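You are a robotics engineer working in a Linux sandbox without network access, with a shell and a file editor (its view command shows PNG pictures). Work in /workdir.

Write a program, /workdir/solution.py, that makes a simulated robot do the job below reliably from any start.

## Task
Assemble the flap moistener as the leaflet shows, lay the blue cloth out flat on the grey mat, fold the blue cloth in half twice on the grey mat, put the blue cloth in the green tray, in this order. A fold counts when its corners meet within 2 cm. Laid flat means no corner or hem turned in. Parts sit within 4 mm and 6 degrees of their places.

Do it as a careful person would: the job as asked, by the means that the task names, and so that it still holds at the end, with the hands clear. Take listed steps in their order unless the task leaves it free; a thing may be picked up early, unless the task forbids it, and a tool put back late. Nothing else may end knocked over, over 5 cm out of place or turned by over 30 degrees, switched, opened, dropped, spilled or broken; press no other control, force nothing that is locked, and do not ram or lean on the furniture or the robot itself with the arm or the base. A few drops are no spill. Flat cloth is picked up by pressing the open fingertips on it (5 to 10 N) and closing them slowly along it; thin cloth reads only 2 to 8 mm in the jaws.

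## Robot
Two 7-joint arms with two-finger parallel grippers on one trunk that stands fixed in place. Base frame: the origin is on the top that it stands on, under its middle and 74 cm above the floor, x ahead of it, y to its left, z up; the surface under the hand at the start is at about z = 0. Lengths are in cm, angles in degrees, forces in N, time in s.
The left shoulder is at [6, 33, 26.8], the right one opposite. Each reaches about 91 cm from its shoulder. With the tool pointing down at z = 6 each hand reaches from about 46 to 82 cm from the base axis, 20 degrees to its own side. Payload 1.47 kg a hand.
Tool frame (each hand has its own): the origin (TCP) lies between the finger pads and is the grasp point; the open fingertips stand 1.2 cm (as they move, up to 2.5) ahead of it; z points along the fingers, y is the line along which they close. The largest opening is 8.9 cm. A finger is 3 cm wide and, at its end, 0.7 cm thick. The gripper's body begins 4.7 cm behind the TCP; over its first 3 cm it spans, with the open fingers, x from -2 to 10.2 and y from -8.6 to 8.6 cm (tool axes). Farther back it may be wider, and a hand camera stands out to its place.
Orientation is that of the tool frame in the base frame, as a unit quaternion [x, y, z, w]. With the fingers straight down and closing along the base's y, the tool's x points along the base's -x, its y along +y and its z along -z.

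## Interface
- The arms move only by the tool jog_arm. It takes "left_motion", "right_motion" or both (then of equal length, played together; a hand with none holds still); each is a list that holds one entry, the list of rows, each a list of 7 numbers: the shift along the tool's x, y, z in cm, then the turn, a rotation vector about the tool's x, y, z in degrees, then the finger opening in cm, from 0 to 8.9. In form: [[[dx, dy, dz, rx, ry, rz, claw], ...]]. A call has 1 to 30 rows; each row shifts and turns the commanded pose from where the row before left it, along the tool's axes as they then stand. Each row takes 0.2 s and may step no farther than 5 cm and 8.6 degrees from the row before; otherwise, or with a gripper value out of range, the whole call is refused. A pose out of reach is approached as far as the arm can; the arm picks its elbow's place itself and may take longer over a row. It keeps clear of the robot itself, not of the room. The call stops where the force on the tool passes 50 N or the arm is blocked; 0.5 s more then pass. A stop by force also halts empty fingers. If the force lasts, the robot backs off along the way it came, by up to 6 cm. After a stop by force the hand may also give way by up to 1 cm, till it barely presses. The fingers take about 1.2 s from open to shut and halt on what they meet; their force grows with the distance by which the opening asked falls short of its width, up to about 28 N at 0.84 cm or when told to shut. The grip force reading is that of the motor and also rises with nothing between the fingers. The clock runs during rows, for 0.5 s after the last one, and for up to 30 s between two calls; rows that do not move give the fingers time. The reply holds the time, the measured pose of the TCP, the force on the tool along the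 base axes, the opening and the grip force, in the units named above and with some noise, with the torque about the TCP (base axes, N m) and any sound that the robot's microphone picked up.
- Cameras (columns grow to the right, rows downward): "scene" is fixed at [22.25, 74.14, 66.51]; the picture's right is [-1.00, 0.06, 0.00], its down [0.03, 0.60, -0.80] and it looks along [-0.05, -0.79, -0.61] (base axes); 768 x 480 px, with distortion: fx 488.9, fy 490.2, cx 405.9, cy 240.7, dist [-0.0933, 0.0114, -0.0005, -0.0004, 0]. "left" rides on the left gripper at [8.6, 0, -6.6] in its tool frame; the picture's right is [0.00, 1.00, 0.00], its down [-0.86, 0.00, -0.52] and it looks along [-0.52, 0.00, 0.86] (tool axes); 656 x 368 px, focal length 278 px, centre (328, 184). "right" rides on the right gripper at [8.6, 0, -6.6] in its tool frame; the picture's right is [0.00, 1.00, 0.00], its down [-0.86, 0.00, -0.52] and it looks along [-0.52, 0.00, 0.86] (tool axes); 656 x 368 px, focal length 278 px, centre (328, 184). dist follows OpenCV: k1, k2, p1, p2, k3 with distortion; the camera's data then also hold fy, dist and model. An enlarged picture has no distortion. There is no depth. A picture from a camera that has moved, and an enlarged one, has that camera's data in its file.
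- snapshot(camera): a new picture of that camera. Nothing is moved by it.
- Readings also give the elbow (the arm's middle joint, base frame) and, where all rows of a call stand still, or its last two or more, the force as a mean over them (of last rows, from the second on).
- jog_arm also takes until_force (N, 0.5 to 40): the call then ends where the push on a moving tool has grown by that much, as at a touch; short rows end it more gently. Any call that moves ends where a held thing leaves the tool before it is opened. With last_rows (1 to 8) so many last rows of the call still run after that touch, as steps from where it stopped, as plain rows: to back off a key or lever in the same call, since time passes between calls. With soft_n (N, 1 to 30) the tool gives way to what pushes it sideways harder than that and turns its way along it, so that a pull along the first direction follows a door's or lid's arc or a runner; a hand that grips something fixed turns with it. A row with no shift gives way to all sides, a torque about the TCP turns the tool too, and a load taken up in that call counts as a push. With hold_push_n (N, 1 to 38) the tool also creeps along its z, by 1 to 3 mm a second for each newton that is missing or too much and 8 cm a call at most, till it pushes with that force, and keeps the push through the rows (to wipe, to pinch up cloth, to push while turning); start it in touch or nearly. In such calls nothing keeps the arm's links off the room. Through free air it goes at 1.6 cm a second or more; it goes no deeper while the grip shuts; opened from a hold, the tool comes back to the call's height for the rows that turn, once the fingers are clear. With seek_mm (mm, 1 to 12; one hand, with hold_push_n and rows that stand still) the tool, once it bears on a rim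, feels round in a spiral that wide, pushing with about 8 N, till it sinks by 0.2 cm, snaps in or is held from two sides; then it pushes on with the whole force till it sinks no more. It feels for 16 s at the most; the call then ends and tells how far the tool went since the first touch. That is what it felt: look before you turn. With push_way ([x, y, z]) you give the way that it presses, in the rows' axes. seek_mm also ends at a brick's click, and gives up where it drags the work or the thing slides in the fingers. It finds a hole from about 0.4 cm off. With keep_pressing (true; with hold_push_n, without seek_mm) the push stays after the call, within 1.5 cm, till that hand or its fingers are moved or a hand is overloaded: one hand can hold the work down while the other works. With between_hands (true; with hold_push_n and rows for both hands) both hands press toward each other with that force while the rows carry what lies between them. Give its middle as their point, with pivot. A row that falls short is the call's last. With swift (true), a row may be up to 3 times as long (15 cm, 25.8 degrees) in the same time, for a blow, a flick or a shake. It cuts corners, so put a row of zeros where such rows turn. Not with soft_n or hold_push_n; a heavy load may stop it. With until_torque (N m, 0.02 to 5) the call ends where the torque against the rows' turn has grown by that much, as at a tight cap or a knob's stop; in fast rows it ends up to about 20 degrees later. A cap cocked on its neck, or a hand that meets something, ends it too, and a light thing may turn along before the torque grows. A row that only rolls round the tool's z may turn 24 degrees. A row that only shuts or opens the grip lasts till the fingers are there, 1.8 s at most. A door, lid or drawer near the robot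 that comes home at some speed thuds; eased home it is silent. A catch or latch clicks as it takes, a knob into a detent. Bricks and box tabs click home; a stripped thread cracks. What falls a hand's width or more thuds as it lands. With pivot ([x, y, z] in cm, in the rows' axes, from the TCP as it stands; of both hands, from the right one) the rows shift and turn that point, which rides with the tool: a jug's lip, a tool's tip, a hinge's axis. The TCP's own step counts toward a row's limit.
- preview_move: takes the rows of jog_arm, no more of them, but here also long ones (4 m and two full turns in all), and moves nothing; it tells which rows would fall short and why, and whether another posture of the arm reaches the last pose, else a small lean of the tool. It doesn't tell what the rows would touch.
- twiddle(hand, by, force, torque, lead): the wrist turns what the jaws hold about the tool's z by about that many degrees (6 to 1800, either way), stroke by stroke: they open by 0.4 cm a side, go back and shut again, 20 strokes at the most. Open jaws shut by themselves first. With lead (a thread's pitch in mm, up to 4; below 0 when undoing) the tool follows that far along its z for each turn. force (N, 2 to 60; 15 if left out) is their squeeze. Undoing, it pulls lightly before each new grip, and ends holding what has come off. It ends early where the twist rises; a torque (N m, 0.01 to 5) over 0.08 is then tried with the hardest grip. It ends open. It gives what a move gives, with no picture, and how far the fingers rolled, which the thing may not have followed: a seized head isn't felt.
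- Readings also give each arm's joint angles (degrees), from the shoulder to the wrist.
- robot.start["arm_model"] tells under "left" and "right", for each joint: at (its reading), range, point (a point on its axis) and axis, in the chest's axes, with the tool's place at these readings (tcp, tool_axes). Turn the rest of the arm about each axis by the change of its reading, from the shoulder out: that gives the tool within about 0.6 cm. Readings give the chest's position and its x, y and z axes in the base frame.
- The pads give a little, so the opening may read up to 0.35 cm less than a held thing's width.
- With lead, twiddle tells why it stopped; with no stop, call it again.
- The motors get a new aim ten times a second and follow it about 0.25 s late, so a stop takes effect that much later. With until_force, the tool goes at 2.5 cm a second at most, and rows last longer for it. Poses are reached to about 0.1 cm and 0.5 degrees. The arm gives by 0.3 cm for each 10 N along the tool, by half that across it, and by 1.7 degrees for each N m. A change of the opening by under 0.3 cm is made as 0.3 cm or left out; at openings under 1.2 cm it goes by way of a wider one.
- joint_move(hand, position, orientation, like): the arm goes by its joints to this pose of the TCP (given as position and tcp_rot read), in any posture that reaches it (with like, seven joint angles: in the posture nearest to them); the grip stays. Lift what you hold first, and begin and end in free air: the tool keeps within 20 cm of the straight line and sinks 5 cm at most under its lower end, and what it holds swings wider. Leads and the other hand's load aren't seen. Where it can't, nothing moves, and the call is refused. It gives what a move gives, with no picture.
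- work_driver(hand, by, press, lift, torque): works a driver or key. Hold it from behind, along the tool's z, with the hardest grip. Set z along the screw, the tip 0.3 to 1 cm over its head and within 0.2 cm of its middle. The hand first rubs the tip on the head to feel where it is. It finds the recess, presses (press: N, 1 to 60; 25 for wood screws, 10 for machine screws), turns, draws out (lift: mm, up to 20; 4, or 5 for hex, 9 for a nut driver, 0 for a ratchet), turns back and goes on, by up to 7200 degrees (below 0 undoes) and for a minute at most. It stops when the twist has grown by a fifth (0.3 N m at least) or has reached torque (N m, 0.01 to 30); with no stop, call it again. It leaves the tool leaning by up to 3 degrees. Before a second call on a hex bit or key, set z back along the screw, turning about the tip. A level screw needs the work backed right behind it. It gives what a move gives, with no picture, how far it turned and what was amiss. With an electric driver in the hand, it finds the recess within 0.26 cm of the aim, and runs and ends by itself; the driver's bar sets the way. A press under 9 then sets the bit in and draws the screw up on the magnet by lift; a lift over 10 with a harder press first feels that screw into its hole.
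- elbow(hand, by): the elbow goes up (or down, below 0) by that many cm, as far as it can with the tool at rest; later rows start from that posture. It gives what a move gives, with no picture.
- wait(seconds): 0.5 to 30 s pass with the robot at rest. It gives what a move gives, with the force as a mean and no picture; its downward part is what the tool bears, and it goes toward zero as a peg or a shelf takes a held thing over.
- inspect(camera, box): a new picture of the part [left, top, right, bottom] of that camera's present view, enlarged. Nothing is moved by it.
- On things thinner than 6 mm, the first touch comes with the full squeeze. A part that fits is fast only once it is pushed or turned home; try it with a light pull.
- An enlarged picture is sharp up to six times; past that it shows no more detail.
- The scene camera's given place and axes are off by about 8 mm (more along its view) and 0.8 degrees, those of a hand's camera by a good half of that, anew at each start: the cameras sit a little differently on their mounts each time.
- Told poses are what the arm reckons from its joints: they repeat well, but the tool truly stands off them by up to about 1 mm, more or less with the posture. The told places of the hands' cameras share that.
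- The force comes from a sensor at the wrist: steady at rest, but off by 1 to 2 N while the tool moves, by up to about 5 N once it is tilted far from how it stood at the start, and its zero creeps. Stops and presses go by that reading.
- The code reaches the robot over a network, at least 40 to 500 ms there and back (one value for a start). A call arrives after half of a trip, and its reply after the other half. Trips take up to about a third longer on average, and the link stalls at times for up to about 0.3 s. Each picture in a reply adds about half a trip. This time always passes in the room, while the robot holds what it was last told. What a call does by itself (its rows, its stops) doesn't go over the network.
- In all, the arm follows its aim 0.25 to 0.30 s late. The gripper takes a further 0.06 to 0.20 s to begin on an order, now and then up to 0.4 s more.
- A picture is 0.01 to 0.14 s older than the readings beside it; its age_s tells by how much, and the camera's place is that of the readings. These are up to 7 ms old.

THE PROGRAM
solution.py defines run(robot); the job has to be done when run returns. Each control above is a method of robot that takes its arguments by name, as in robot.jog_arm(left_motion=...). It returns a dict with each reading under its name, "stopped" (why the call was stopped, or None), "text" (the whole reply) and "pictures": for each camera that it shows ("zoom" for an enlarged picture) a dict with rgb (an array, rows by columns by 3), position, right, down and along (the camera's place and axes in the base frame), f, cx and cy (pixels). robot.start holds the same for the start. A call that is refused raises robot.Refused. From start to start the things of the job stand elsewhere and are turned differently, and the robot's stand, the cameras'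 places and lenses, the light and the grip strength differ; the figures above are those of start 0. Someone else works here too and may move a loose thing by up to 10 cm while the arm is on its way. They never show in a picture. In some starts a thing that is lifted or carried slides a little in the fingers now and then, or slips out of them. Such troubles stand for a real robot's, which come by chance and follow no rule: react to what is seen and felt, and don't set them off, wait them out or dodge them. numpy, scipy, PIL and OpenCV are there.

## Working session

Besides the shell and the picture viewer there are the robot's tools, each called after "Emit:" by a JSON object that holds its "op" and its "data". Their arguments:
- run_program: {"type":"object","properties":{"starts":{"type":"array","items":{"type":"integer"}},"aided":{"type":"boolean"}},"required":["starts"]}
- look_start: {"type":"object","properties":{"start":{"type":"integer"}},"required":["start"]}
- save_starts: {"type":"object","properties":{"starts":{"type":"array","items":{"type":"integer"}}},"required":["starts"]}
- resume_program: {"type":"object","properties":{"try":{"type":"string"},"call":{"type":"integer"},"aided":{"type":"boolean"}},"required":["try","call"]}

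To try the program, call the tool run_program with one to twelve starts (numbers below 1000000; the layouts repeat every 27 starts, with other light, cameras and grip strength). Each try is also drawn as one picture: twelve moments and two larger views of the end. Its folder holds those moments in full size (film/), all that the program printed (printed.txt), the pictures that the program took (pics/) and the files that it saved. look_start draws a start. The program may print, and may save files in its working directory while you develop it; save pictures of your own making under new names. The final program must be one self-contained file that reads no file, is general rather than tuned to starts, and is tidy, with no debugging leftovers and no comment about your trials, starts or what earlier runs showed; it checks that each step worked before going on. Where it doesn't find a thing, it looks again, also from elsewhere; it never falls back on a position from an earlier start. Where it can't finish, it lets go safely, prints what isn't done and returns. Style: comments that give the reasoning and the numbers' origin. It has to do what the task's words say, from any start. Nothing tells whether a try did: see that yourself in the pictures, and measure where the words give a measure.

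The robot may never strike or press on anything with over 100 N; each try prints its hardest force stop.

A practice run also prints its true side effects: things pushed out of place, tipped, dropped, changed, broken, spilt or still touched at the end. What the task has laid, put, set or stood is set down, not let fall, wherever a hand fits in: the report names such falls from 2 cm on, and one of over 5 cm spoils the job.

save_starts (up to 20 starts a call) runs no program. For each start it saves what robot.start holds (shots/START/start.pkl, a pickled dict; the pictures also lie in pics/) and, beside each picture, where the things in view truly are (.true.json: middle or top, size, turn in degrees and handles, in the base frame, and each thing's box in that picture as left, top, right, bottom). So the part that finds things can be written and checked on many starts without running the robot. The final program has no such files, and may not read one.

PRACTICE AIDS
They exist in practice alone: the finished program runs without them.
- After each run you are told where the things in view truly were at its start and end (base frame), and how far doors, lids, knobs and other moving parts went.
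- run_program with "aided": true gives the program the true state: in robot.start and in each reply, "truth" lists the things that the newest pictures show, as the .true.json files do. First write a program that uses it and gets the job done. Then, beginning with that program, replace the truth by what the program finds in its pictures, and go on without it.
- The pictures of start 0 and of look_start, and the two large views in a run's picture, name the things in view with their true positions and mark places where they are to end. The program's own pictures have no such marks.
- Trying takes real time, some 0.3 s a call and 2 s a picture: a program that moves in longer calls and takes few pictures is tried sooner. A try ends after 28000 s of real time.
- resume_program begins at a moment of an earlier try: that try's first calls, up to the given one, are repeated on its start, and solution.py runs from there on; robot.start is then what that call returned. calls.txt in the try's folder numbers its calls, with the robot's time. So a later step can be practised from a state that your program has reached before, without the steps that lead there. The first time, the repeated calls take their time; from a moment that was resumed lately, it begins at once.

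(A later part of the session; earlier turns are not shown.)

View /workdir/view/a.png

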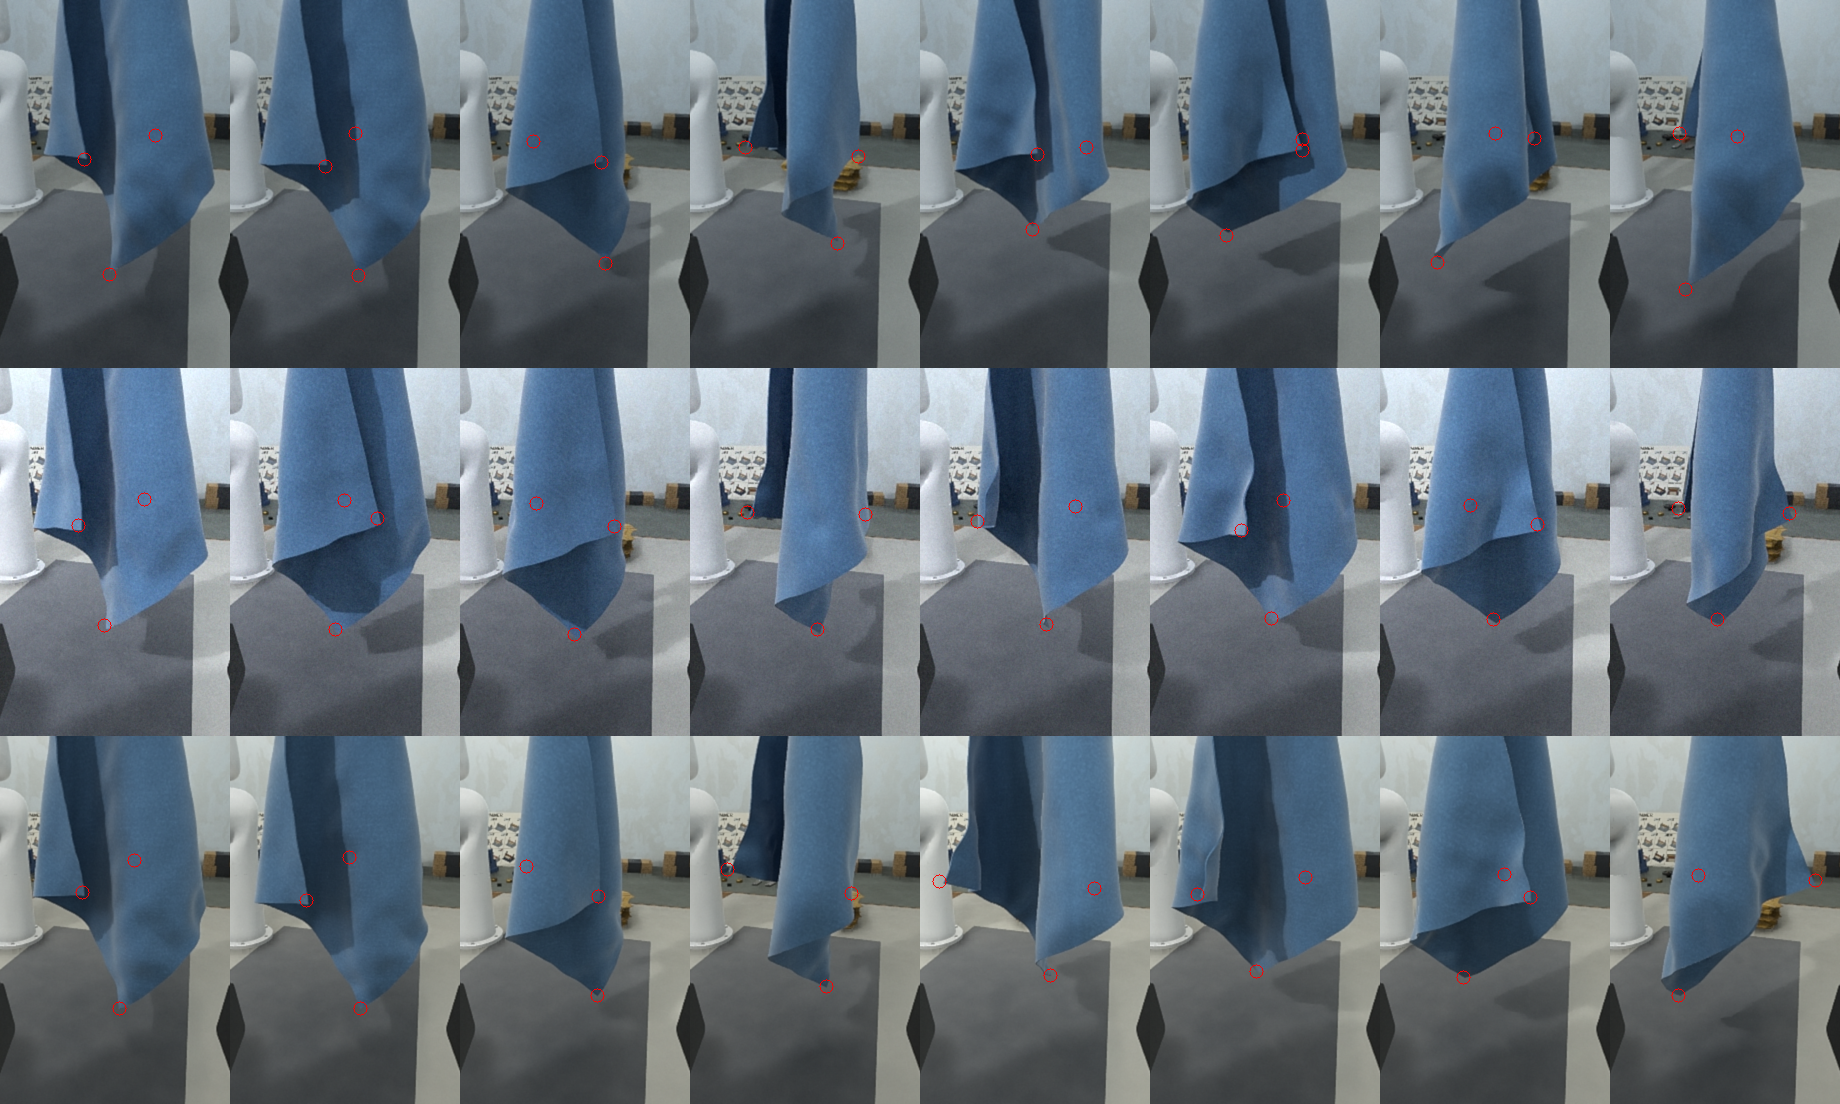

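```bash
cd /workdir; ls; wc -l src/*.py dev/*.py
```

```text
__pycache__
dev
pics
runs
shots
solution.py
src
start0
view
   98 src/a_head.py
  138 src/b_arm.py
  221 src/c_robot.py
   48 src/d_camera.py
   43 src/f_cloth_see.py
   74 src/g_pair.py
    1 dev/capdef.py
   22 dev/capfit.py
   35 dev/caps.py
   43 dev/devlib.py
   38 dev/exp1.py
   66 dev/exp2.py
   29 dev/exp3.py
   33 dev/expcommon.py
   17 dev/geo.py
   10 dev/hangs.py
   88 dev/lib0.py
   15 dev/mont.py
   27 dev/tops.py
 1046 total
```

```bash
cd /workdir; cat src/a_head.py src/b_arm.py
```

```text
"""Assemble the flap moistener, lay the blue cloth flat, fold it twice and put it in the tray.

Lengths are in cm, angles in degrees and forces in N, all in the robot's base frame.
"""
import itertools

import cv2
import numpy as np
from scipy import ndimage, optimize
from scipy.spatial.transform import Rotation

UP = np.array([0.0, 0.0, 1.0])
HANDS = ("left", "right")


class Trouble(Exception):
    """A step did not go as planned; the caller looks again and tries anew, or gives up."""


# ---------------------------------------------------------------------------------------------
# Small geometry
# ---------------------------------------------------------------------------------------------

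def unit(v):
    v = np.asarray(v, float)
    return v / max(np.linalg.norm(v), 1e-9)


def dist(a, b):
    return float(np.linalg.norm(np.asarray(a, float) - np.asarray(b, float)))


def wrap(angle, period=360.0):
    return (angle + period / 2) % period - period / 2


def heading(v):
    return float(np.degrees(np.arctan2(v[1], v[0])))


def way(angle):
    """The level unit vector with this heading."""
    return np.array([np.cos(np.radians(angle)), np.sin(np.radians(angle))])


def at(xy, z):
    return np.array([xy[0], xy[1], z], float)


def turn(axis, angle):
    """The matrix of a turn about a unit axis."""
    x, y, z = axis
    k = np.array([[0, -z, y], [z, 0, -x], [-y, x, 0]])
    angle = np.radians(angle)
    return np.eye(3) + np.sin(angle) * k + (1 - np.cos(angle)) * k @ k


def rotvec(matrix):
    return Rotation.from_matrix(matrix).as_rotvec(degrees=True)


def from_rotvec(vector):
    return Rotation.from_rotvec(vector, degrees=True).as_matrix()


def hand_down(side, pitch=0.0, roll=0.0):
    """Tool axes with the fingers down and the hand's camera standing out toward heading `side`.

    A positive pitch swings the fingertips toward the camera's side, a positive roll swings
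    them toward the tool's -y.
    """
    flip = np.diag([1.0, -1.0, -1.0])
    return turn(UP, side) @ flip @ turn((0, 1, 0), pitch) @ turn((1, 0, 0), roll)


class Box:
    """An upright box that the arms keep away from."""

    def __init__(self, xy, yaw, length, width, top, bottom=0.0):
        self.centre = at(xy, (top + bottom) / 2)
        self.axes = turn(UP, yaw)
        self.half = np.array([length, width, top - bottom]) / 2

    def distance(self, points):
        d = np.abs((points - self.centre) @ self.axes) - self.half
        return np.linalg.norm(np.maximum(d, 0), axis=1) + np.minimum(d.max(axis=1), 0)


class Wall:
    """The half space beyond an upright plane."""

    def __init__(self, xy, normal):
        self.xy, self.normal = np.asarray(xy, float), unit(normal)

    def distance(self, points):
        return (self.xy - points[:, :2]) @ self.normal


# ---------------------------------------------------------------------------------------------
# The arms: kinematics, clearance and paths
# ---------------------------------------------------------------------------------------------

FULL_OPEN = 8.9
CAMERA_AT = np.array([8.6, 0.0, -6.6])     # the hand's camera in tool axes, from the data sheet
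CAMERA_LEAN = 31.2                         # it looks this far across the tool's z

# Capsules (link, from, to, radius) round the right arm stretched upward, from the foot of its
# first axis, fitted to its outline in the scene camera. The left arm is its mirror image.
LINK_SHAPES = [
    (0, (0, 0, 2), (0, 0, 16), 5.4), (1, (0, 0, 16), (0, 0, 27), 5.0),
    (2, (0, 0, 27), (0, 6.5, 27), 4.8), (2, (0, 6.5, 27), (0, 6.5, 37), 4.6),
    (2, (0, 6.5, 37), (0, 0, 41), 4.6), (3, (0, 0, 41), (0, 0, 50), 4.6),
    (3, (0, 0, 50), (5, 0, 56), 4.6), (4, (5, 0, 56), (5, -8, 56), 4.6),
    (4, (5, -8, 56), (-2.5, -7, 65), 4.4), (4, (-2.5, -7, 65), (-2.5, 0, 68), 4.4),
    (5, (-2.5, 0, 68), (-2.5, 0, 76), 4.2), (5, (-2.5, 0, 76), (-2.5, -6, 84), 3.2),
    (5, (-2.5, -6, 84), (-2.5, -6, 90), 3.4), (6, (-2.5, -2, 90), (-2.5, 2, 90), 4.2),
    (6, (-2.5, 0, 90), (-10, 0, 90), 4.2), (6, (-10, 0, 90), (-10, 0, 101), 4.2)]
# The camera mast between the arms: its foot, its bracket and its pole, measured likewise.
MAST_SHAPES = [((0, 0, 0), (0, 0, 6), 6.0), ((-8, 0, 11.5), (3.5, 0, 11.5), 3.8),
               ((-1, 0, 14), (-18, 0, 80), 2.6)]


def beads(a, b, radius):
    """A capsule as a row of spheres (x, y, z, radius)."""
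    count = int(np.ceil(dist(a, b) / radius)) + 1
    return np.c_[np.linspace(a, b, count), np.full(count, radius)]


def gap(a, b):
    """The least distance between two sets of spheres."""
    d = np.linalg.norm(a[:, None, :3] - b[None, :, :3], axis=2)
    return float((d - a[:, None, 3] - b[None, :, 3]).min())


MAST = np.vstack([beads(*shape) for shape in MAST_SHAPES])


def tip_lead(opening):
    """How far the fingertips stand ahead of the TCP.

    The fingers ride on 5.5 cm links: 1.2 cm when open, 2.5 cm at most, as touching the top
    confirms.
    """
    return 5.5 * np.sqrt(1 - ((opening - 1.807) / 11) ** 2) - 3.004


def hand_shape(opening):
    """Spheres round the gripper in tool axes: the fingers, and the rest with the camera."""
    tip, half = tip_lead(opening), opening / 2
    fingers = [(x, s * (half + out), tip - back, out) for s in (-1, 1) for x in (-1.1, 0, 1.1)
               for back, out in ((0.35, 0.35), (1.4, 0.4), (2.8, 0.6))]
    rest = [(0, s * (half + out), z, r) for s in (-1, 1)
            for out, z, r in ((1.2, tip - 5.0, 1.7), (2.3, -6.5, 1.9))]
    rest += [(0, -2, -9.5, 3.8), (0, 2, -9.5, 3.8), (0, 0, -13, 4.0), (-4.5, 0, -10, 2.6),
             (8.4, 0, -6.9, 2.2), (5.5, 0, -9.5, 1.6)]
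    return np.array(fingers), np.array(rest)


class Arm:
    """One arm's model and its present state."""

    def __init__(self, name, start):
        self.name = name
        model, chest = start["arm_model"][name], np.array(start["chest position"])
        self.limits = np.array(model["range"])
        # Refer the told model to the posture with all joints at zero.
        self.points = np.array(model["point"]) + chest
        self.axes = np.array([unit(a) for a in model["axis"]])
        self.tcp = np.array(model["tcp"]) + chest
        self.tool = Rotation.from_matrix(np.array(model["tool_axes"]).T).as_matrix()
        self.tcp, self.tool, self.points, self.axes, _ = self.chain(-np.array(model["at"]))
        self.base = self.points[0, :2]
        self.mirror = np.sign(self.axes[0, 2])
        foot, flip = at(self.base, 0), np.array([1, self.mirror, 1])
        shapes = [(link, beads(foot + flip * a, foot + flip * b, r))
                  for link, a, b, r in LINK_SHAPES]
        self.link_of = np.concatenate([np.full(len(s), link) for link, s in shapes])
        self.shape = np.vstack([s for _, s in shapes])
        self.read(start)
        self.aim_p, self.aim_r, self.claw = self.p, self.r, FULL_OPEN

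    def read(self, reply):
        name = self.name
        self.p = np.array(reply[name + "_position"])
        self.r = Rotation.from_quat(reply[name + "_tcp_rot"]).as_matrix()
        self.q = np.array(reply[name + "_joint angles"])
        self.force = np.array(reply[name + "_wrist_force"])
        self.opening = reply[name + "_opening"]

    def chain(self, q):
        """The tool's pose, the joints' points and axes, and each link's motion from zero."""
        r, t, points, axes, links = np.eye(3), np.zeros(3), [], [], []
        for point, axis, angle in zip(self.points, self.axes, q):
            links.append((r, t))
            points.append(r @ point + t)
            axes.append(r @ axis)
            r = r @ turn(axis, angle)
            t = points[-1] - r @ point
        return r @ self.tcp + t, r @ self.tool, np.array(points), np.array(axes), links

    def follow(self, p, r, q):
        """Joint angles near q for this pose, with joint 3 (the elbow's swing) kept; or None."""
        q, free = np.array(q, float), [0, 1, 3, 4, 5, 6]
        for _ in range(40):
            now_p, now_r, points, axes, _ = self.chain(q)
            miss = np.r_[(p - now_p) / 30, np.radians(rotvec(r @ now_r.T))]
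            if np.abs(miss).max() < 2e-3:
                inside = (q > self.limits[:, 0] + 3) & (q < self.limits[:, 1] - 3)
                return q if inside.all() else None
            jac = np.r_[np.cross(axes, now_p - points).T / 30, axes.T][:, free]
            step = jac.T @ np.linalg.solve(jac @ jac.T + 1e-3 * np.eye(6), miss)
            q[free] += np.degrees(step * min(1, 0.5 / np.abs(step).max()))
        return None

    def posture(self, p, r, swing=0.0):
        """The elbow-up posture for this pose, or None. Joint 7 is 0 with the camera outward."""
        wrist = p - 24.7 * r[:, 2]
        outward = heading(wrist[:2] - self.base)
        side = heading(r[:2, 0] + np.array([-r[1, 1], r[0, 1]]))
        q = [self.mirror * outward - swing, 0, swing, 110, 0, 70,
             np.clip(self.mirror * wrap(outward - side), -165, 165)]
        return self.follow(np.asarray(p, float), r, q)

    def spheres(self, q, opening):
        """The links, the gripper's body and the fingers as spheres in the base frame."""
        p, r, _, _, links = self.chain(q)
        arm = self.shape.copy()
        for index, (link_r, link_t) in enumerate(links):
            own = self.link_of == index
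            arm[own, :3] = arm[own, :3] @ link_r.T + link_t
        fingers, body = hand_shape(opening)
        for part in (fingers, body):
            part[:, :3] = part[:, :3] @ r.T + p
        return arm, body, fingers
```

```bash
cd /workdir; cat src/c_robot.py src/d_camera.py
```

```text
class Rig:
    """Both arms, with what is known of the things round them."""

    def __init__(self, robot):
        self.robot = robot
        self.arms = {name: Arm(name, robot.start) for name in HANDS}
        self.obstacles = {}

    def other(self, arm):
        return self.arms["left" if arm.name == "right" else "right"]

    # ---- clearance ----

    def clearance(self, arm, q, opening, skip=(), other=None, load=None):
        """The least gap of the arm in posture q to the room, the mast, itself and `other`.

        `other` holds the other arm's spheres and `load` those of a held thing, in tool axes.
        Gaps to the robot count 1 cm less, as its own guard keeps about that margin.
        """
        if q is None:
            return -99.0
        links, body, fingers = arm.spheres(q, opening)
        hand = np.vstack([body, fingers])
        if load is not None:
            p, r = arm.chain(q)[:2]
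            hand = np.vstack([hand, np.c_[load[:, :3] @ r.T + p, load[:, 3]]])
        moving = np.vstack([links[arm.link_of >= 2], hand])
        least = min(gap(moving, MAST), gap(hand, links[arm.link_of <= 3]),
                    gap(links[arm.link_of == 6], links[arm.link_of <= 2]) + 1.0) - 1.0
        if other is not None:
            least = min(least, gap(moving, other) - 1.0)
        least = min(least, float((body[:, 2] - body[:, 3]).min()) + 1.0)
        for name, thing in self.obstacles.items():
            if name not in skip:
                least = min(least, float((thing.distance(moving[:, :3]) - moving[:, 3]).min()))
        return least

    def bulk(self, arm, q=None, opening=None):
        """All of an arm's spheres, as it stands or in posture q."""
        return np.vstack(arm.spheres(arm.q if q is None else q,
                                     arm.claw if opening is None else opening))

    def best_posture(self, arm, p, r, opening, skip=(), other=None, enough=2.5):
        """(clearance, posture) for a pose; the elbow swings aside only where that gains room."""
        best = (-99.0, None)
        for swing in (0, 30, -30):
            q = arm.posture(p, r, swing)
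            room = self.clearance(arm, q, opening, skip, other) - (0.7 if swing else 0)
            if room > best[0]:
                best = (room, q)
            if room >= enough or (q is None and swing == 0):
                break
        return best

    # ---- calls ----

    def take(self, reply):
        for arm in self.arms.values():
            arm.read(reply)
        return reply

    def jog(self, paths, **options):
        """Lead one or both hands through {arm: [(position, axes, opening), ...]}.

        Returns why the robot stopped, or None; raises Trouble where an arm fell short.
        """
        count = max(len(path) for path in paths.values())
        for first in range(0, count, 30):
            motions = {}
            for arm, path in paths.items():
                rows = []
                for index in range(first, min(first + 30, count)):
                    p, r, claw = path[min(index, len(path) - 1)]
                    rows.append([*(arm.aim_r.T @ (p - arm.aim_p)).tolist(),
                                 *rotvec(arm.aim_r.T @ r).tolist(), float(claw)])
                    arm.aim_p, arm.aim_r, arm.claw = p, r, claw
                motions[arm.name + "_motion"] = [rows]
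            reply = self.take(self.robot.jog_arm(**motions, **options))
            short = "out of reach" in reply["text"]
            for arm in paths:
                astray = dist(arm.aim_p, arm.p) > 0.7
                if short or astray or reply["stopped"] or "hold_push_n" in options:
                    arm.aim_p, arm.aim_r = arm.p, arm.r
            if reply["stopped"]:
                return reply["stopped"]
            if short and any(dist(arm.p, path[min(first + 29, len(path) - 1)][0]) > 0.7
                             for arm, path in paths.items()):
                raise Trouble("an arm cannot reach its aim")
        return None

    @staticmethod
    def line(start, end, step=4.0, count=None):
        """Poses along the straight way between two (position, axes, opening)."""
        (p0, r0, c0), (p1, r1, c1) = start, end
        swing = rotvec(r0.T @ r1)
        count = count or int(max(1, np.ceil(dist(p0, p1) / step),
                                 np.ceil(np.linalg.norm(swing) / 8.0)))
        return [(p0 + (np.asarray(p1) - p0) * s, r0 @ from_rotvec(swing * s), c0 + (c1 - c0) * s)
                for s in np.arange(1, count + 1) / count]

    def move(self, arm, p=None, r=None, claw=None, step=4.0, **options):
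        """Go straight to a pose; what is left out stays as it is."""
        claw = arm.claw if claw is None else claw
        end = (arm.aim_p if p is None else np.asarray(p, float),
               arm.aim_r if r is None else r, claw)
        return self.jog({arm: self.line((arm.aim_p, arm.aim_r, claw), end, step)}, **options)

    def move_both(self, stations, step=3.0, **options):
        """Lead hands in step through stations, each {arm: (position, axes, opening)}."""
        now = {arm: (arm.aim_p, arm.aim_r, arm.claw) for arm in stations[0]}
        paths = {arm: [] for arm in now}
        for station in stations:
            count = max(len(self.line(now[arm], station[arm], step)) for arm in now)
            for arm in now:
                paths[arm] += self.line(now[arm], station[arm], count=count)
            now = station
        return self.jog(paths, **options)

    def settle(self, arm, p, r, within=0.03):
        """Trim the pose until the joints report it: a plain move may end 1 mm and 0.5 deg off."""
        for _ in range(3):
            if dist(arm.p, p) < within and np.linalg.norm(rotvec(arm.r.T @ r)) < 0.3:
                break
            arm.aim_p, arm.aim_r = arm.p, arm.r
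            self.move(arm, p, r)

    def repose(self, arm, q):
        """Bring the arm into posture q by its joints."""
        p, r = arm.chain(q)[:2]
        try:
            self.take(self.robot.joint_move(
                hand=arm.name, position=p.tolist(), like=q.tolist(),
                orientation=Rotation.from_matrix(r).as_quat().tolist()))
        except self.robot.Refused as refusal:
            raise Trouble(f"the {arm.name} arm cannot change its posture: {refusal}") from None
        arm.aim_p, arm.aim_r = (p, r) if dist(p, arm.p) < 0.5 else (arm.p, arm.r)

    # ---- ways through the room ----

    def sweep(self, arm, q0, q1):
        """Postures from q0 to q1, so close together that each is one row from the last."""
        count = 1
        while True:
            qs = np.linspace(q0, q1, count + 1)
            poses = [arm.chain(q)[:2] for q in qs]
            worst = max(max(dist(a[0], b[0]) / 4.2, np.linalg.norm(rotvec(a[1].T @ b[1])) / 7.8)
                        for a, b in zip(poses, poses[1:]))
            if worst <= 1:
                return list(qs[1:])
            count = max(count + 1, int(count * worst))

    def climb(self, arm, q, height):
        """Postures that take the tool straight up from q to this height, or None."""
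        p, r = arm.chain(q)[:2]
        qs = [q]
        if height > p[2] + 0.2:
            for z in np.linspace(p[2], height, int(np.ceil((height - p[2]) / 4)) + 1)[1:]:
                qs.append(arm.follow(at(p, z), r, qs[-1]))
                if qs[-1] is None:
                    return None
        return qs

    def route(self, arm, goal, opening, skip=(), load=None):
        """(clearance, postures) of the lowest safe way: up, across by the joints, and down."""
        other = self.bulk(self.other(arm))

        def room(q):
            return self.clearance(arm, q, opening, skip, other, load)

        start = arm.follow(arm.aim_p, arm.aim_r, arm.q)
        start = arm.q if start is None else start
        ends = min(room(start), room(goal))
        low = min(arm.p[2], arm.chain(goal)[0][2])
        best = (-99.0, None)
        for height in [low] + [h for h in (9, 13, 18, 24, 31, 38, 45) if h > low + 1]:
            rise, fall = self.climb(arm, start, height), self.climb(arm, goal, height)
            if rise is None or fall is None:
                continue
            for across in self.crossings(arm, rise[-1], fall[-1]):
                if min(arm.chain(q)[0][2] for q in across) < min(height - 1.0, 14):
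                    continue
                least = min(min(room(q) for q in across),
                            min(room(q) for q in rise + fall) + max(0.0, 2.0 - ends))
                if least > best[0]:
                    best = (least, rise[1:] + across + fall[-2::-1])
                if least >= min(2.0, max(ends, 1.0)):
                    return best
        return best

    def crossings(self, arm, q0, q1):
        """Ways between two postures: direct, then bowed outward round the mast or the base."""
        yield self.sweep(arm, q0, q1)
        middle = (q0 + q1) / 2
        p, r = arm.chain(middle)[:2]
        for shift in (at(unit(p[:2] - arm.base) * 12, 0), np.array([12.0, 0, 0])):
            via = arm.follow(p + shift, r, middle)
            if via is not None:
                yield self.sweep(arm, q0, via) + self.sweep(arm, via, q1)

    def travel(self, arm, p, r, claw=None, skip=(), load=None, goal=None):
        """Take the hand to a pose anywhere, round the known obstacles."""
        claw = arm.claw if claw is None else claw
        p, widest = np.asarray(p, float), max(claw, arm.opening)
        if goal is None:
            goal = self.best_posture(arm, p, r, claw, skip, self.bulk(self.other(arm)))[1]
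        if goal is None:
            raise Trouble(f"the {arm.name} arm does not reach {np.round(p)}")
        room, postures = self.route(arm, goal, widest, skip, load)
        if room < 0:
            raise Trouble(f"the {arm.name} arm has no free way to {np.round(p)}")
        path = [(*arm.chain(q)[:2], claw) for q in postures[:-1]] + [(p, r, claw)]
        path = [pose for a, b in zip([(arm.aim_p, arm.aim_r, claw)] + path, path)
                for pose in self.line(a, b, 4.8)]
        stopped = self.jog({arm: path})
        if stopped:
            raise Trouble(stopped)
        # The robot picks the elbow's place itself; bring it back where it has wandered.
        if abs(arm.q[2] - goal[2]) > 28:
            self.repose(arm, goal)


# ---------------------------------------------------------------------------------------------
# Pictures
# ---------------------------------------------------------------------------------------------

class View:
    """A picture with its camera. `mount` holds the camera's error on its mount, if known."""

    def __init__(self, picture, mount=None, arm=None):
        self.rgb = np.asarray(picture["rgb"])
        self.told_p = np.array(picture["position"], float)
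        told = np.array([picture["right"], picture["down"], picture["along"]], float).T
        self.told_r = Rotation.from_matrix(told).as_matrix()
        self.focal = np.array([picture["f"], picture.get("fy", picture["f"])], float)
        self.middle = np.array([picture["cx"], picture["cy"]], float) - 0.5
        self.dist = np.array(picture.get("dist", np.zeros(5)), float)
        self.size = np.array(self.rgb.shape[1::-1])
        self.mount = np.zeros(6) if mount is None else mount
        self.tool = None if arm is None else (arm.p, arm.r, arm.opening)

    def pose(self, mount=None):
        mount = self.mount if mount is None else mount
        return self.told_p + self.told_r @ mount[:3], self.told_r @ from_rotvec(mount[3:])

    def project(self, points, mount=None):
        """Pixels of points in the base frame; far outside the picture for those behind it."""
        p, r = self.pose(mount)
        local = (np.asarray(points, float) - p) @ r
        flat = local[..., :2] / np.maximum(local[..., 2:], 1e-3)
        r2 = np.minimum((flat ** 2).sum(axis=-1, keepdims=True), 2.0)
        return flat * (1 + self.dist[0] * r2 + self.dist[1] * r2 ** 2) * self.focal + self.middle

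    def rays(self, pixels):
        bent = (np.asarray(pixels, float) - self.middle) / self.focal
        flat = bent
        for _ in range(4):
            r2 = (flat ** 2).sum(axis=-1, keepdims=True)
            flat = bent / (1 + self.dist[0] * r2 + self.dist[1] * r2 ** 2)
        return np.concatenate([flat, np.ones_like(flat[..., :1])], axis=-1) @ self.pose()[1].T

    def on_level(self, pixels, z):
        """Where the rays through these pixels meet the level z."""
        p, rays = self.pose()[0], self.rays(pixels)
        return p + rays * ((z - p[2]) / np.minimum(rays[..., 2:], -1e-3))

    def shows(self, pixels, margin=2):
        return ((pixels >= margin) & (pixels <= self.size - 1 - margin)).all(axis=-1)
```

```bash
cd /workdir; cat src/f_cloth_see.py src/g_pair.py dev/devlib.py dev/expcommon.py dev/build.sh
```

```text
# ---------------------------------------------------------------------------------------------
# Seeing the cloth
# ---------------------------------------------------------------------------------------------

CLOTH_SIDE = 26.0        # the cloth is square; measured on it lying flat
OUTLINE_STEP = 0.2       # spacing of the points of an outline


def blueness(rgb):
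    """log(blue / red): about 0.8 on the cloth and near 0 on the mat, in light and in shade."""
    smooth = cv2.GaussianBlur(rgb.astype(np.float32), (0, 0), 0.7)
    return np.log((smooth[..., 2] + 6) / (smooth[..., 0] + 6))


def resample(loop, step):
    loop = np.vstack([loop, loop[:1]])
    along = np.r_[0, np.cumsum(np.linalg.norm(np.diff(loop, axis=0), axis=1))]
    marks = np.arange(0, along[-1] - step / 2, step)
    return np.c_[np.interp(marks, along, loop[:, 0]), np.interp(marks, along, loop[:, 1])]


def area_of(loop):
    x, y = np.asarray(loop).T
    return float(x @ np.roll(y, -1) - y @ np.roll(x, -1)) / 2


def cloth_outline(view, keep_out=None):
    """The cloth's outline on the top, anticlockwise, and whether all of it is in the picture."""
    blue = blueness(view.rgb)
    blue = cv2.resize(blue - np.median(blue[blue < np.percentile(blue, 60)]), None, fx=3, fy=3)
    mask = (blue > 0.38).astype(np.uint8)
    if keep_out is not None:
        cv2.fillConvexPoly(mask, cv2.convexHull(np.int32(view.project(keep_out) * 3 + 1)), 0)
    mask = cv2.morphologyEx(mask, cv2.MORPH_OPEN, np.ones((3, 3), np.uint8))
    contours = cv2.findContours(mask, cv2.RETR_EXTERNAL, cv2.CHAIN_APPROX_NONE)[0]
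    if not contours:
        return None, False
    pixels = (max(contours, key=cv2.contourArea)[:, 0] - 1) / 3
    loop = ndimage.gaussian_filter1d(view.on_level(pixels, 0.2)[:, :2], 2, axis=0, mode="wrap")
    loop = resample(loop if area_of(loop) > 0 else loop[::-1], OUTLINE_STEP)
    return loop, bool(view.shows(pixels).all())


# ---------------------------------------------------------------------------------------------
# Hands that work on the cloth
# ---------------------------------------------------------------------------------------------

PINCH_OPEN = 4.0
LEANS = [np.zeros(2)] + [size * way(angle) for size in (14, 27) for angle in range(0, 360, 45)]


def tip_pose(tip, side, opening, lean=(0.0, 0.0)):
    """(position, axes, opening) with the fingertips at `tip` and the wrist leaning by `lean`."""
    r = from_rotvec([-lean[1], lean[0], 0.0]) @ hand_down(side)
    return np.asarray(tip, float) - r[:, 2] * tip_lead(opening), r, opening


class Planner:
    """Fits one or two arms to a way of the fingertips, leaning the hands only where needed."""

    def __init__(self, rig):
        self.rig, self.known = rig, {}

    def option(self, arm, spot, lean):
        """(clearance, pose, posture, spheres) of one arm alone."""
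        tip, side, opening, _ = spot
        key = (arm.name, *np.round(np.r_[tip, side % 360, opening, lean], 1))
            pose = tip_pose(tip, side, opening, lean)
            q = arm.posture(pose[0], pose[1])
            bulk = None if q is None else self.rig.bulk(arm, q, opening)
            self.known[key] = (self.rig.clearance(arm, q, opening), pose, q, bulk)

    def fit(self, arm, spot, other=None):
        """The least leaning option with room. A pinch keeps both fingertips on the top."""
        _, side, _, pinching = spot
        leans = [size * way(side) for size in (0, 12, -12, 24, -24)] if pinching else LEANS
        best = None
        for lean in leans:
            room, pose, q, bulk = self.option(arm, spot, lean)
            if q is not None and other is not None:
                room = min(room, gap(bulk, other) - 1.0)
            score = min(room, 2.0) - np.linalg.norm(lean) / 40
            if best is None or score > best[0]:
                best = (score, room, pose, q, bulk)
            if room >= 2.0:
                break
        return best

    def plan(self, stations, floor=-1.0):
        """(score, poses) for stations of {arm: (fingertips, camera side, opening, pinching)}.

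        The score is the least clearance, less a little for leaning; None if under `floor`.
        """
        least, poses, before = 9.0, [], {}
        for station in stations:
            fits = {arm: self.fit(arm, spot) for arm, spot in station.items()}
            if min(fit[0] for fit in fits.values()) < floor:
                return None
            if len(fits) == 2:
                for arm in list(fits) * 2:
                    fits[arm] = self.fit(arm, station[arm], fits[self.rig.other(arm)][4])
                least = min(least, min(self.fit(arm, station[arm], fits[self.rig.other(arm)][4])[0]
                                       for arm in fits))
            else:
                least = min(least, *(fit[0] for fit in fits.values()))
            for arm, fit in fits.items():
                wound = arm in before and abs(fit[3][6] - before[arm][6]) > 120
                if wound or least < floor:
                    return None
                before[arm] = fit[3]
                least = min(least, 2.0 - max(0, abs(fit[3][6]) - 115) / 40)
            poses.append({arm: fit[2] for arm, fit in fits.items()})
        return least, poses


# ---- DEV ONLY ----
import builtins, pickle, time
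_log = open('log.txt', 'w')
np.set_printoptions(precision=2, suppress=True, linewidth=200)
def log(*a): builtins.print(*a, file=_log, flush=True)
class Spy:
    def __init__(s, robot):
        s._r = robot; s.start = robot.start; s.Refused = robot.Refused; s.T = {}; s.n = 0; s.calls = open('spy.txt', 'w'); s.t0 = time.time(); s.note(robot.start); s.pics = []
        s.keep('start', robot.start)
    def note(s, r):
        for x in r.get('truth', []): s.T.setdefault(x['name'], {}).update(x)
        if 'left_position' in r: s.last = r
    def keep(s, tag, r):
        for c, p in r.get('pictures', {}).items():
            q = {k: v for k, v in p.items() if k != 'rgb'}; q['png'] = cv2.imencode('.png', p['rgb'][..., ::-1])[1]
            s.pics.append(dict(n=s.n, tag=tag, cam=c, pic=q, truth=r.get('truth'), read={k: v for k, v in s.last.items() if k.startswith(('left_', 'right_', 'time'))}))
            pickle.dump(s.pics[-1], open('pics.pkl', 'ab'))
    def __getattr__(s, name):
        f = getattr(s._r, name)
        def call(**k):
            s.n += 1
            try: r = f(**k)
            except s._r.Refused as e:
                builtins.print(s.n, name, 'REFUSED', e, file=s.calls, flush=True); raise
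            s.note(r); s.keep(k.get('camera', name), r)
            hs = [h for h in HANDS if h + '_motion' in k or k.get('hand') == h]
            o = {a: b for a, b in k.items() if not a.endswith('_motion') and a not in ('position', 'orientation', 'like', 'hand')}
            msg = [x[:170] for x in r['text'].split('\n') if 'left_position' in r and not x.startswith(('left_', 'right_', 'chest', 'time_s')) and 'joints allow' not in x]
            builtins.print(s.n, '%.0f' % (time.time() - s.t0), r.get('time_s', ''), name, o, *['%s%d p%s f%s o%s q%s' % (h[0].upper(), len(k[h + '_motion'][0]) if h + '_motion' in k else 0, r[h + '_position'], r[h + '_wrist_force'], r[h + '_opening'], [int(x) for x in r[h + '_joint angles']]) for h in hs if h + '_position' in r], *msg, file=s.calls, flush=True)
            return r
        return call
def truth_obstacles(rig, T):
    for n, x in T.items():
        if 'centre' in x and 'size' in x and 'cloth' not in n:
            sz = x['size'] if n != 'white roller' else [3.8, 8.8, 4.2]
            rig.obstacles[n] = Box(x['centre'][:2], x['yaw'], sz[0], sz[1], x['foot_top_z'][1])
    if 'grey mat' in T and 'moistener leaflet' in T:
        m = np.array(T['grey mat']['top'][:2]); n = way(T['grey mat']['yaw'] + 90)
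        if n @ (np.array(T['moistener leaflet']['centre'][:2]) - m) < 0: n = -n
        rig.obstacles['wall'] = Wall(m + 48.5 * n, n)
def cam_pose(eye, side, lean=0.0):
    r = hand_down(side, CAMERA_LEAN - lean)
    return np.asarray(eye, float) - r @ CAMERA_AT, r
def start_up(rig):
    L, R = rig.arms['left'], rig.arms['right']
    homes = {L: (np.array([34., 18, 36]), hand_down(-15, 10)), R: (np.array([34., -18, 36]), hand_down(15, 10))}
    for arm in sorted(homes, key=lambda a: -gap(rig.bulk(a, a.posture(*homes[a])), rig.bulk(rig.other(a)))):
        if arm.p[2] < 34: rig.move(arm, at(arm.p, 36))
        rig.repose(arm, arm.posture(*homes[arm]))
def cloth(robot, tag=''):
    t = robot.T['blue cloth']; log(robot.n, tag, 'cloth', t['own_corners'], t['lies_open'], t['top_z']); return np.array(t['own_corners'])
def park(rig, arm, away):
    other = rig.bulk(rig.other(arm)); opts = []
    if (np.linalg.norm(rig.bulk(arm)[-30:, :2] - away, axis=1).min() > 36): return
    for az in range(-90, 91, 15):
        for rad in (30, 38):
            p = at(arm.base + rad * way(az), 30); q = arm.posture(p, hand_down(az))
            room = rig.clearance(arm, q, 8.9, (), other)
            if room > 3: opts.append((min(dist(p[:2], away), 46) - abs(az) / 30 + min(room, 6) / 2, az, rad))
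    _, az, rad = max(opts); rig.travel(arm, at(arm.base + rad * way(az), 30), hand_down(az))
def top_view(rig, robot, xy, h=48, arm=None):
    opts = []
    for a in [arm] if arm else rig.arms.values():
        for side in range(0, 360, 30):
            p, r = cam_pose(at(xy, h), side, 12); q = a.posture(p, r); room = rig.clearance(a, q, 8.9)
            if q is not None: opts.append((min(room, 4) - np.abs(q - a.q).max() / 60 - abs(q[6]) / 100, a.name, side))
    _, n, side = max(opts); a = rig.arms[n]; park(rig, rig.other(a), xy)
    rig.travel(a, *cam_pose(at(xy, h), side, 12), 8.9)
    return View(robot.snapshot(camera=n)['pictures'][n])
def pinch_down(rig, arm, pose, f=7):
    p, r, o = pose
    rig.move(arm, p + [0, 0, 1.0])
    rig.move(arm, p - [0, 0, 0.8], step=0.3, until_force=3)
    rig.jog({arm: [(arm.aim_p, arm.aim_r, c) for c in [o] + list(np.linspace(o, 0, 9)) + [0]]}, hold_push_n=f)
    log('pinch', arm.name, arm.p, arm.opening)
def nearest(loop, p): return int(np.argmin(np.linalg.norm(loop - p[:2], axis=1)))
#!/bin/bash
cd /workdir; cat src/[a-y]_*.py dev/devlib.py "$@" > solution.py; python3 -m py_compile solution.py; date
```

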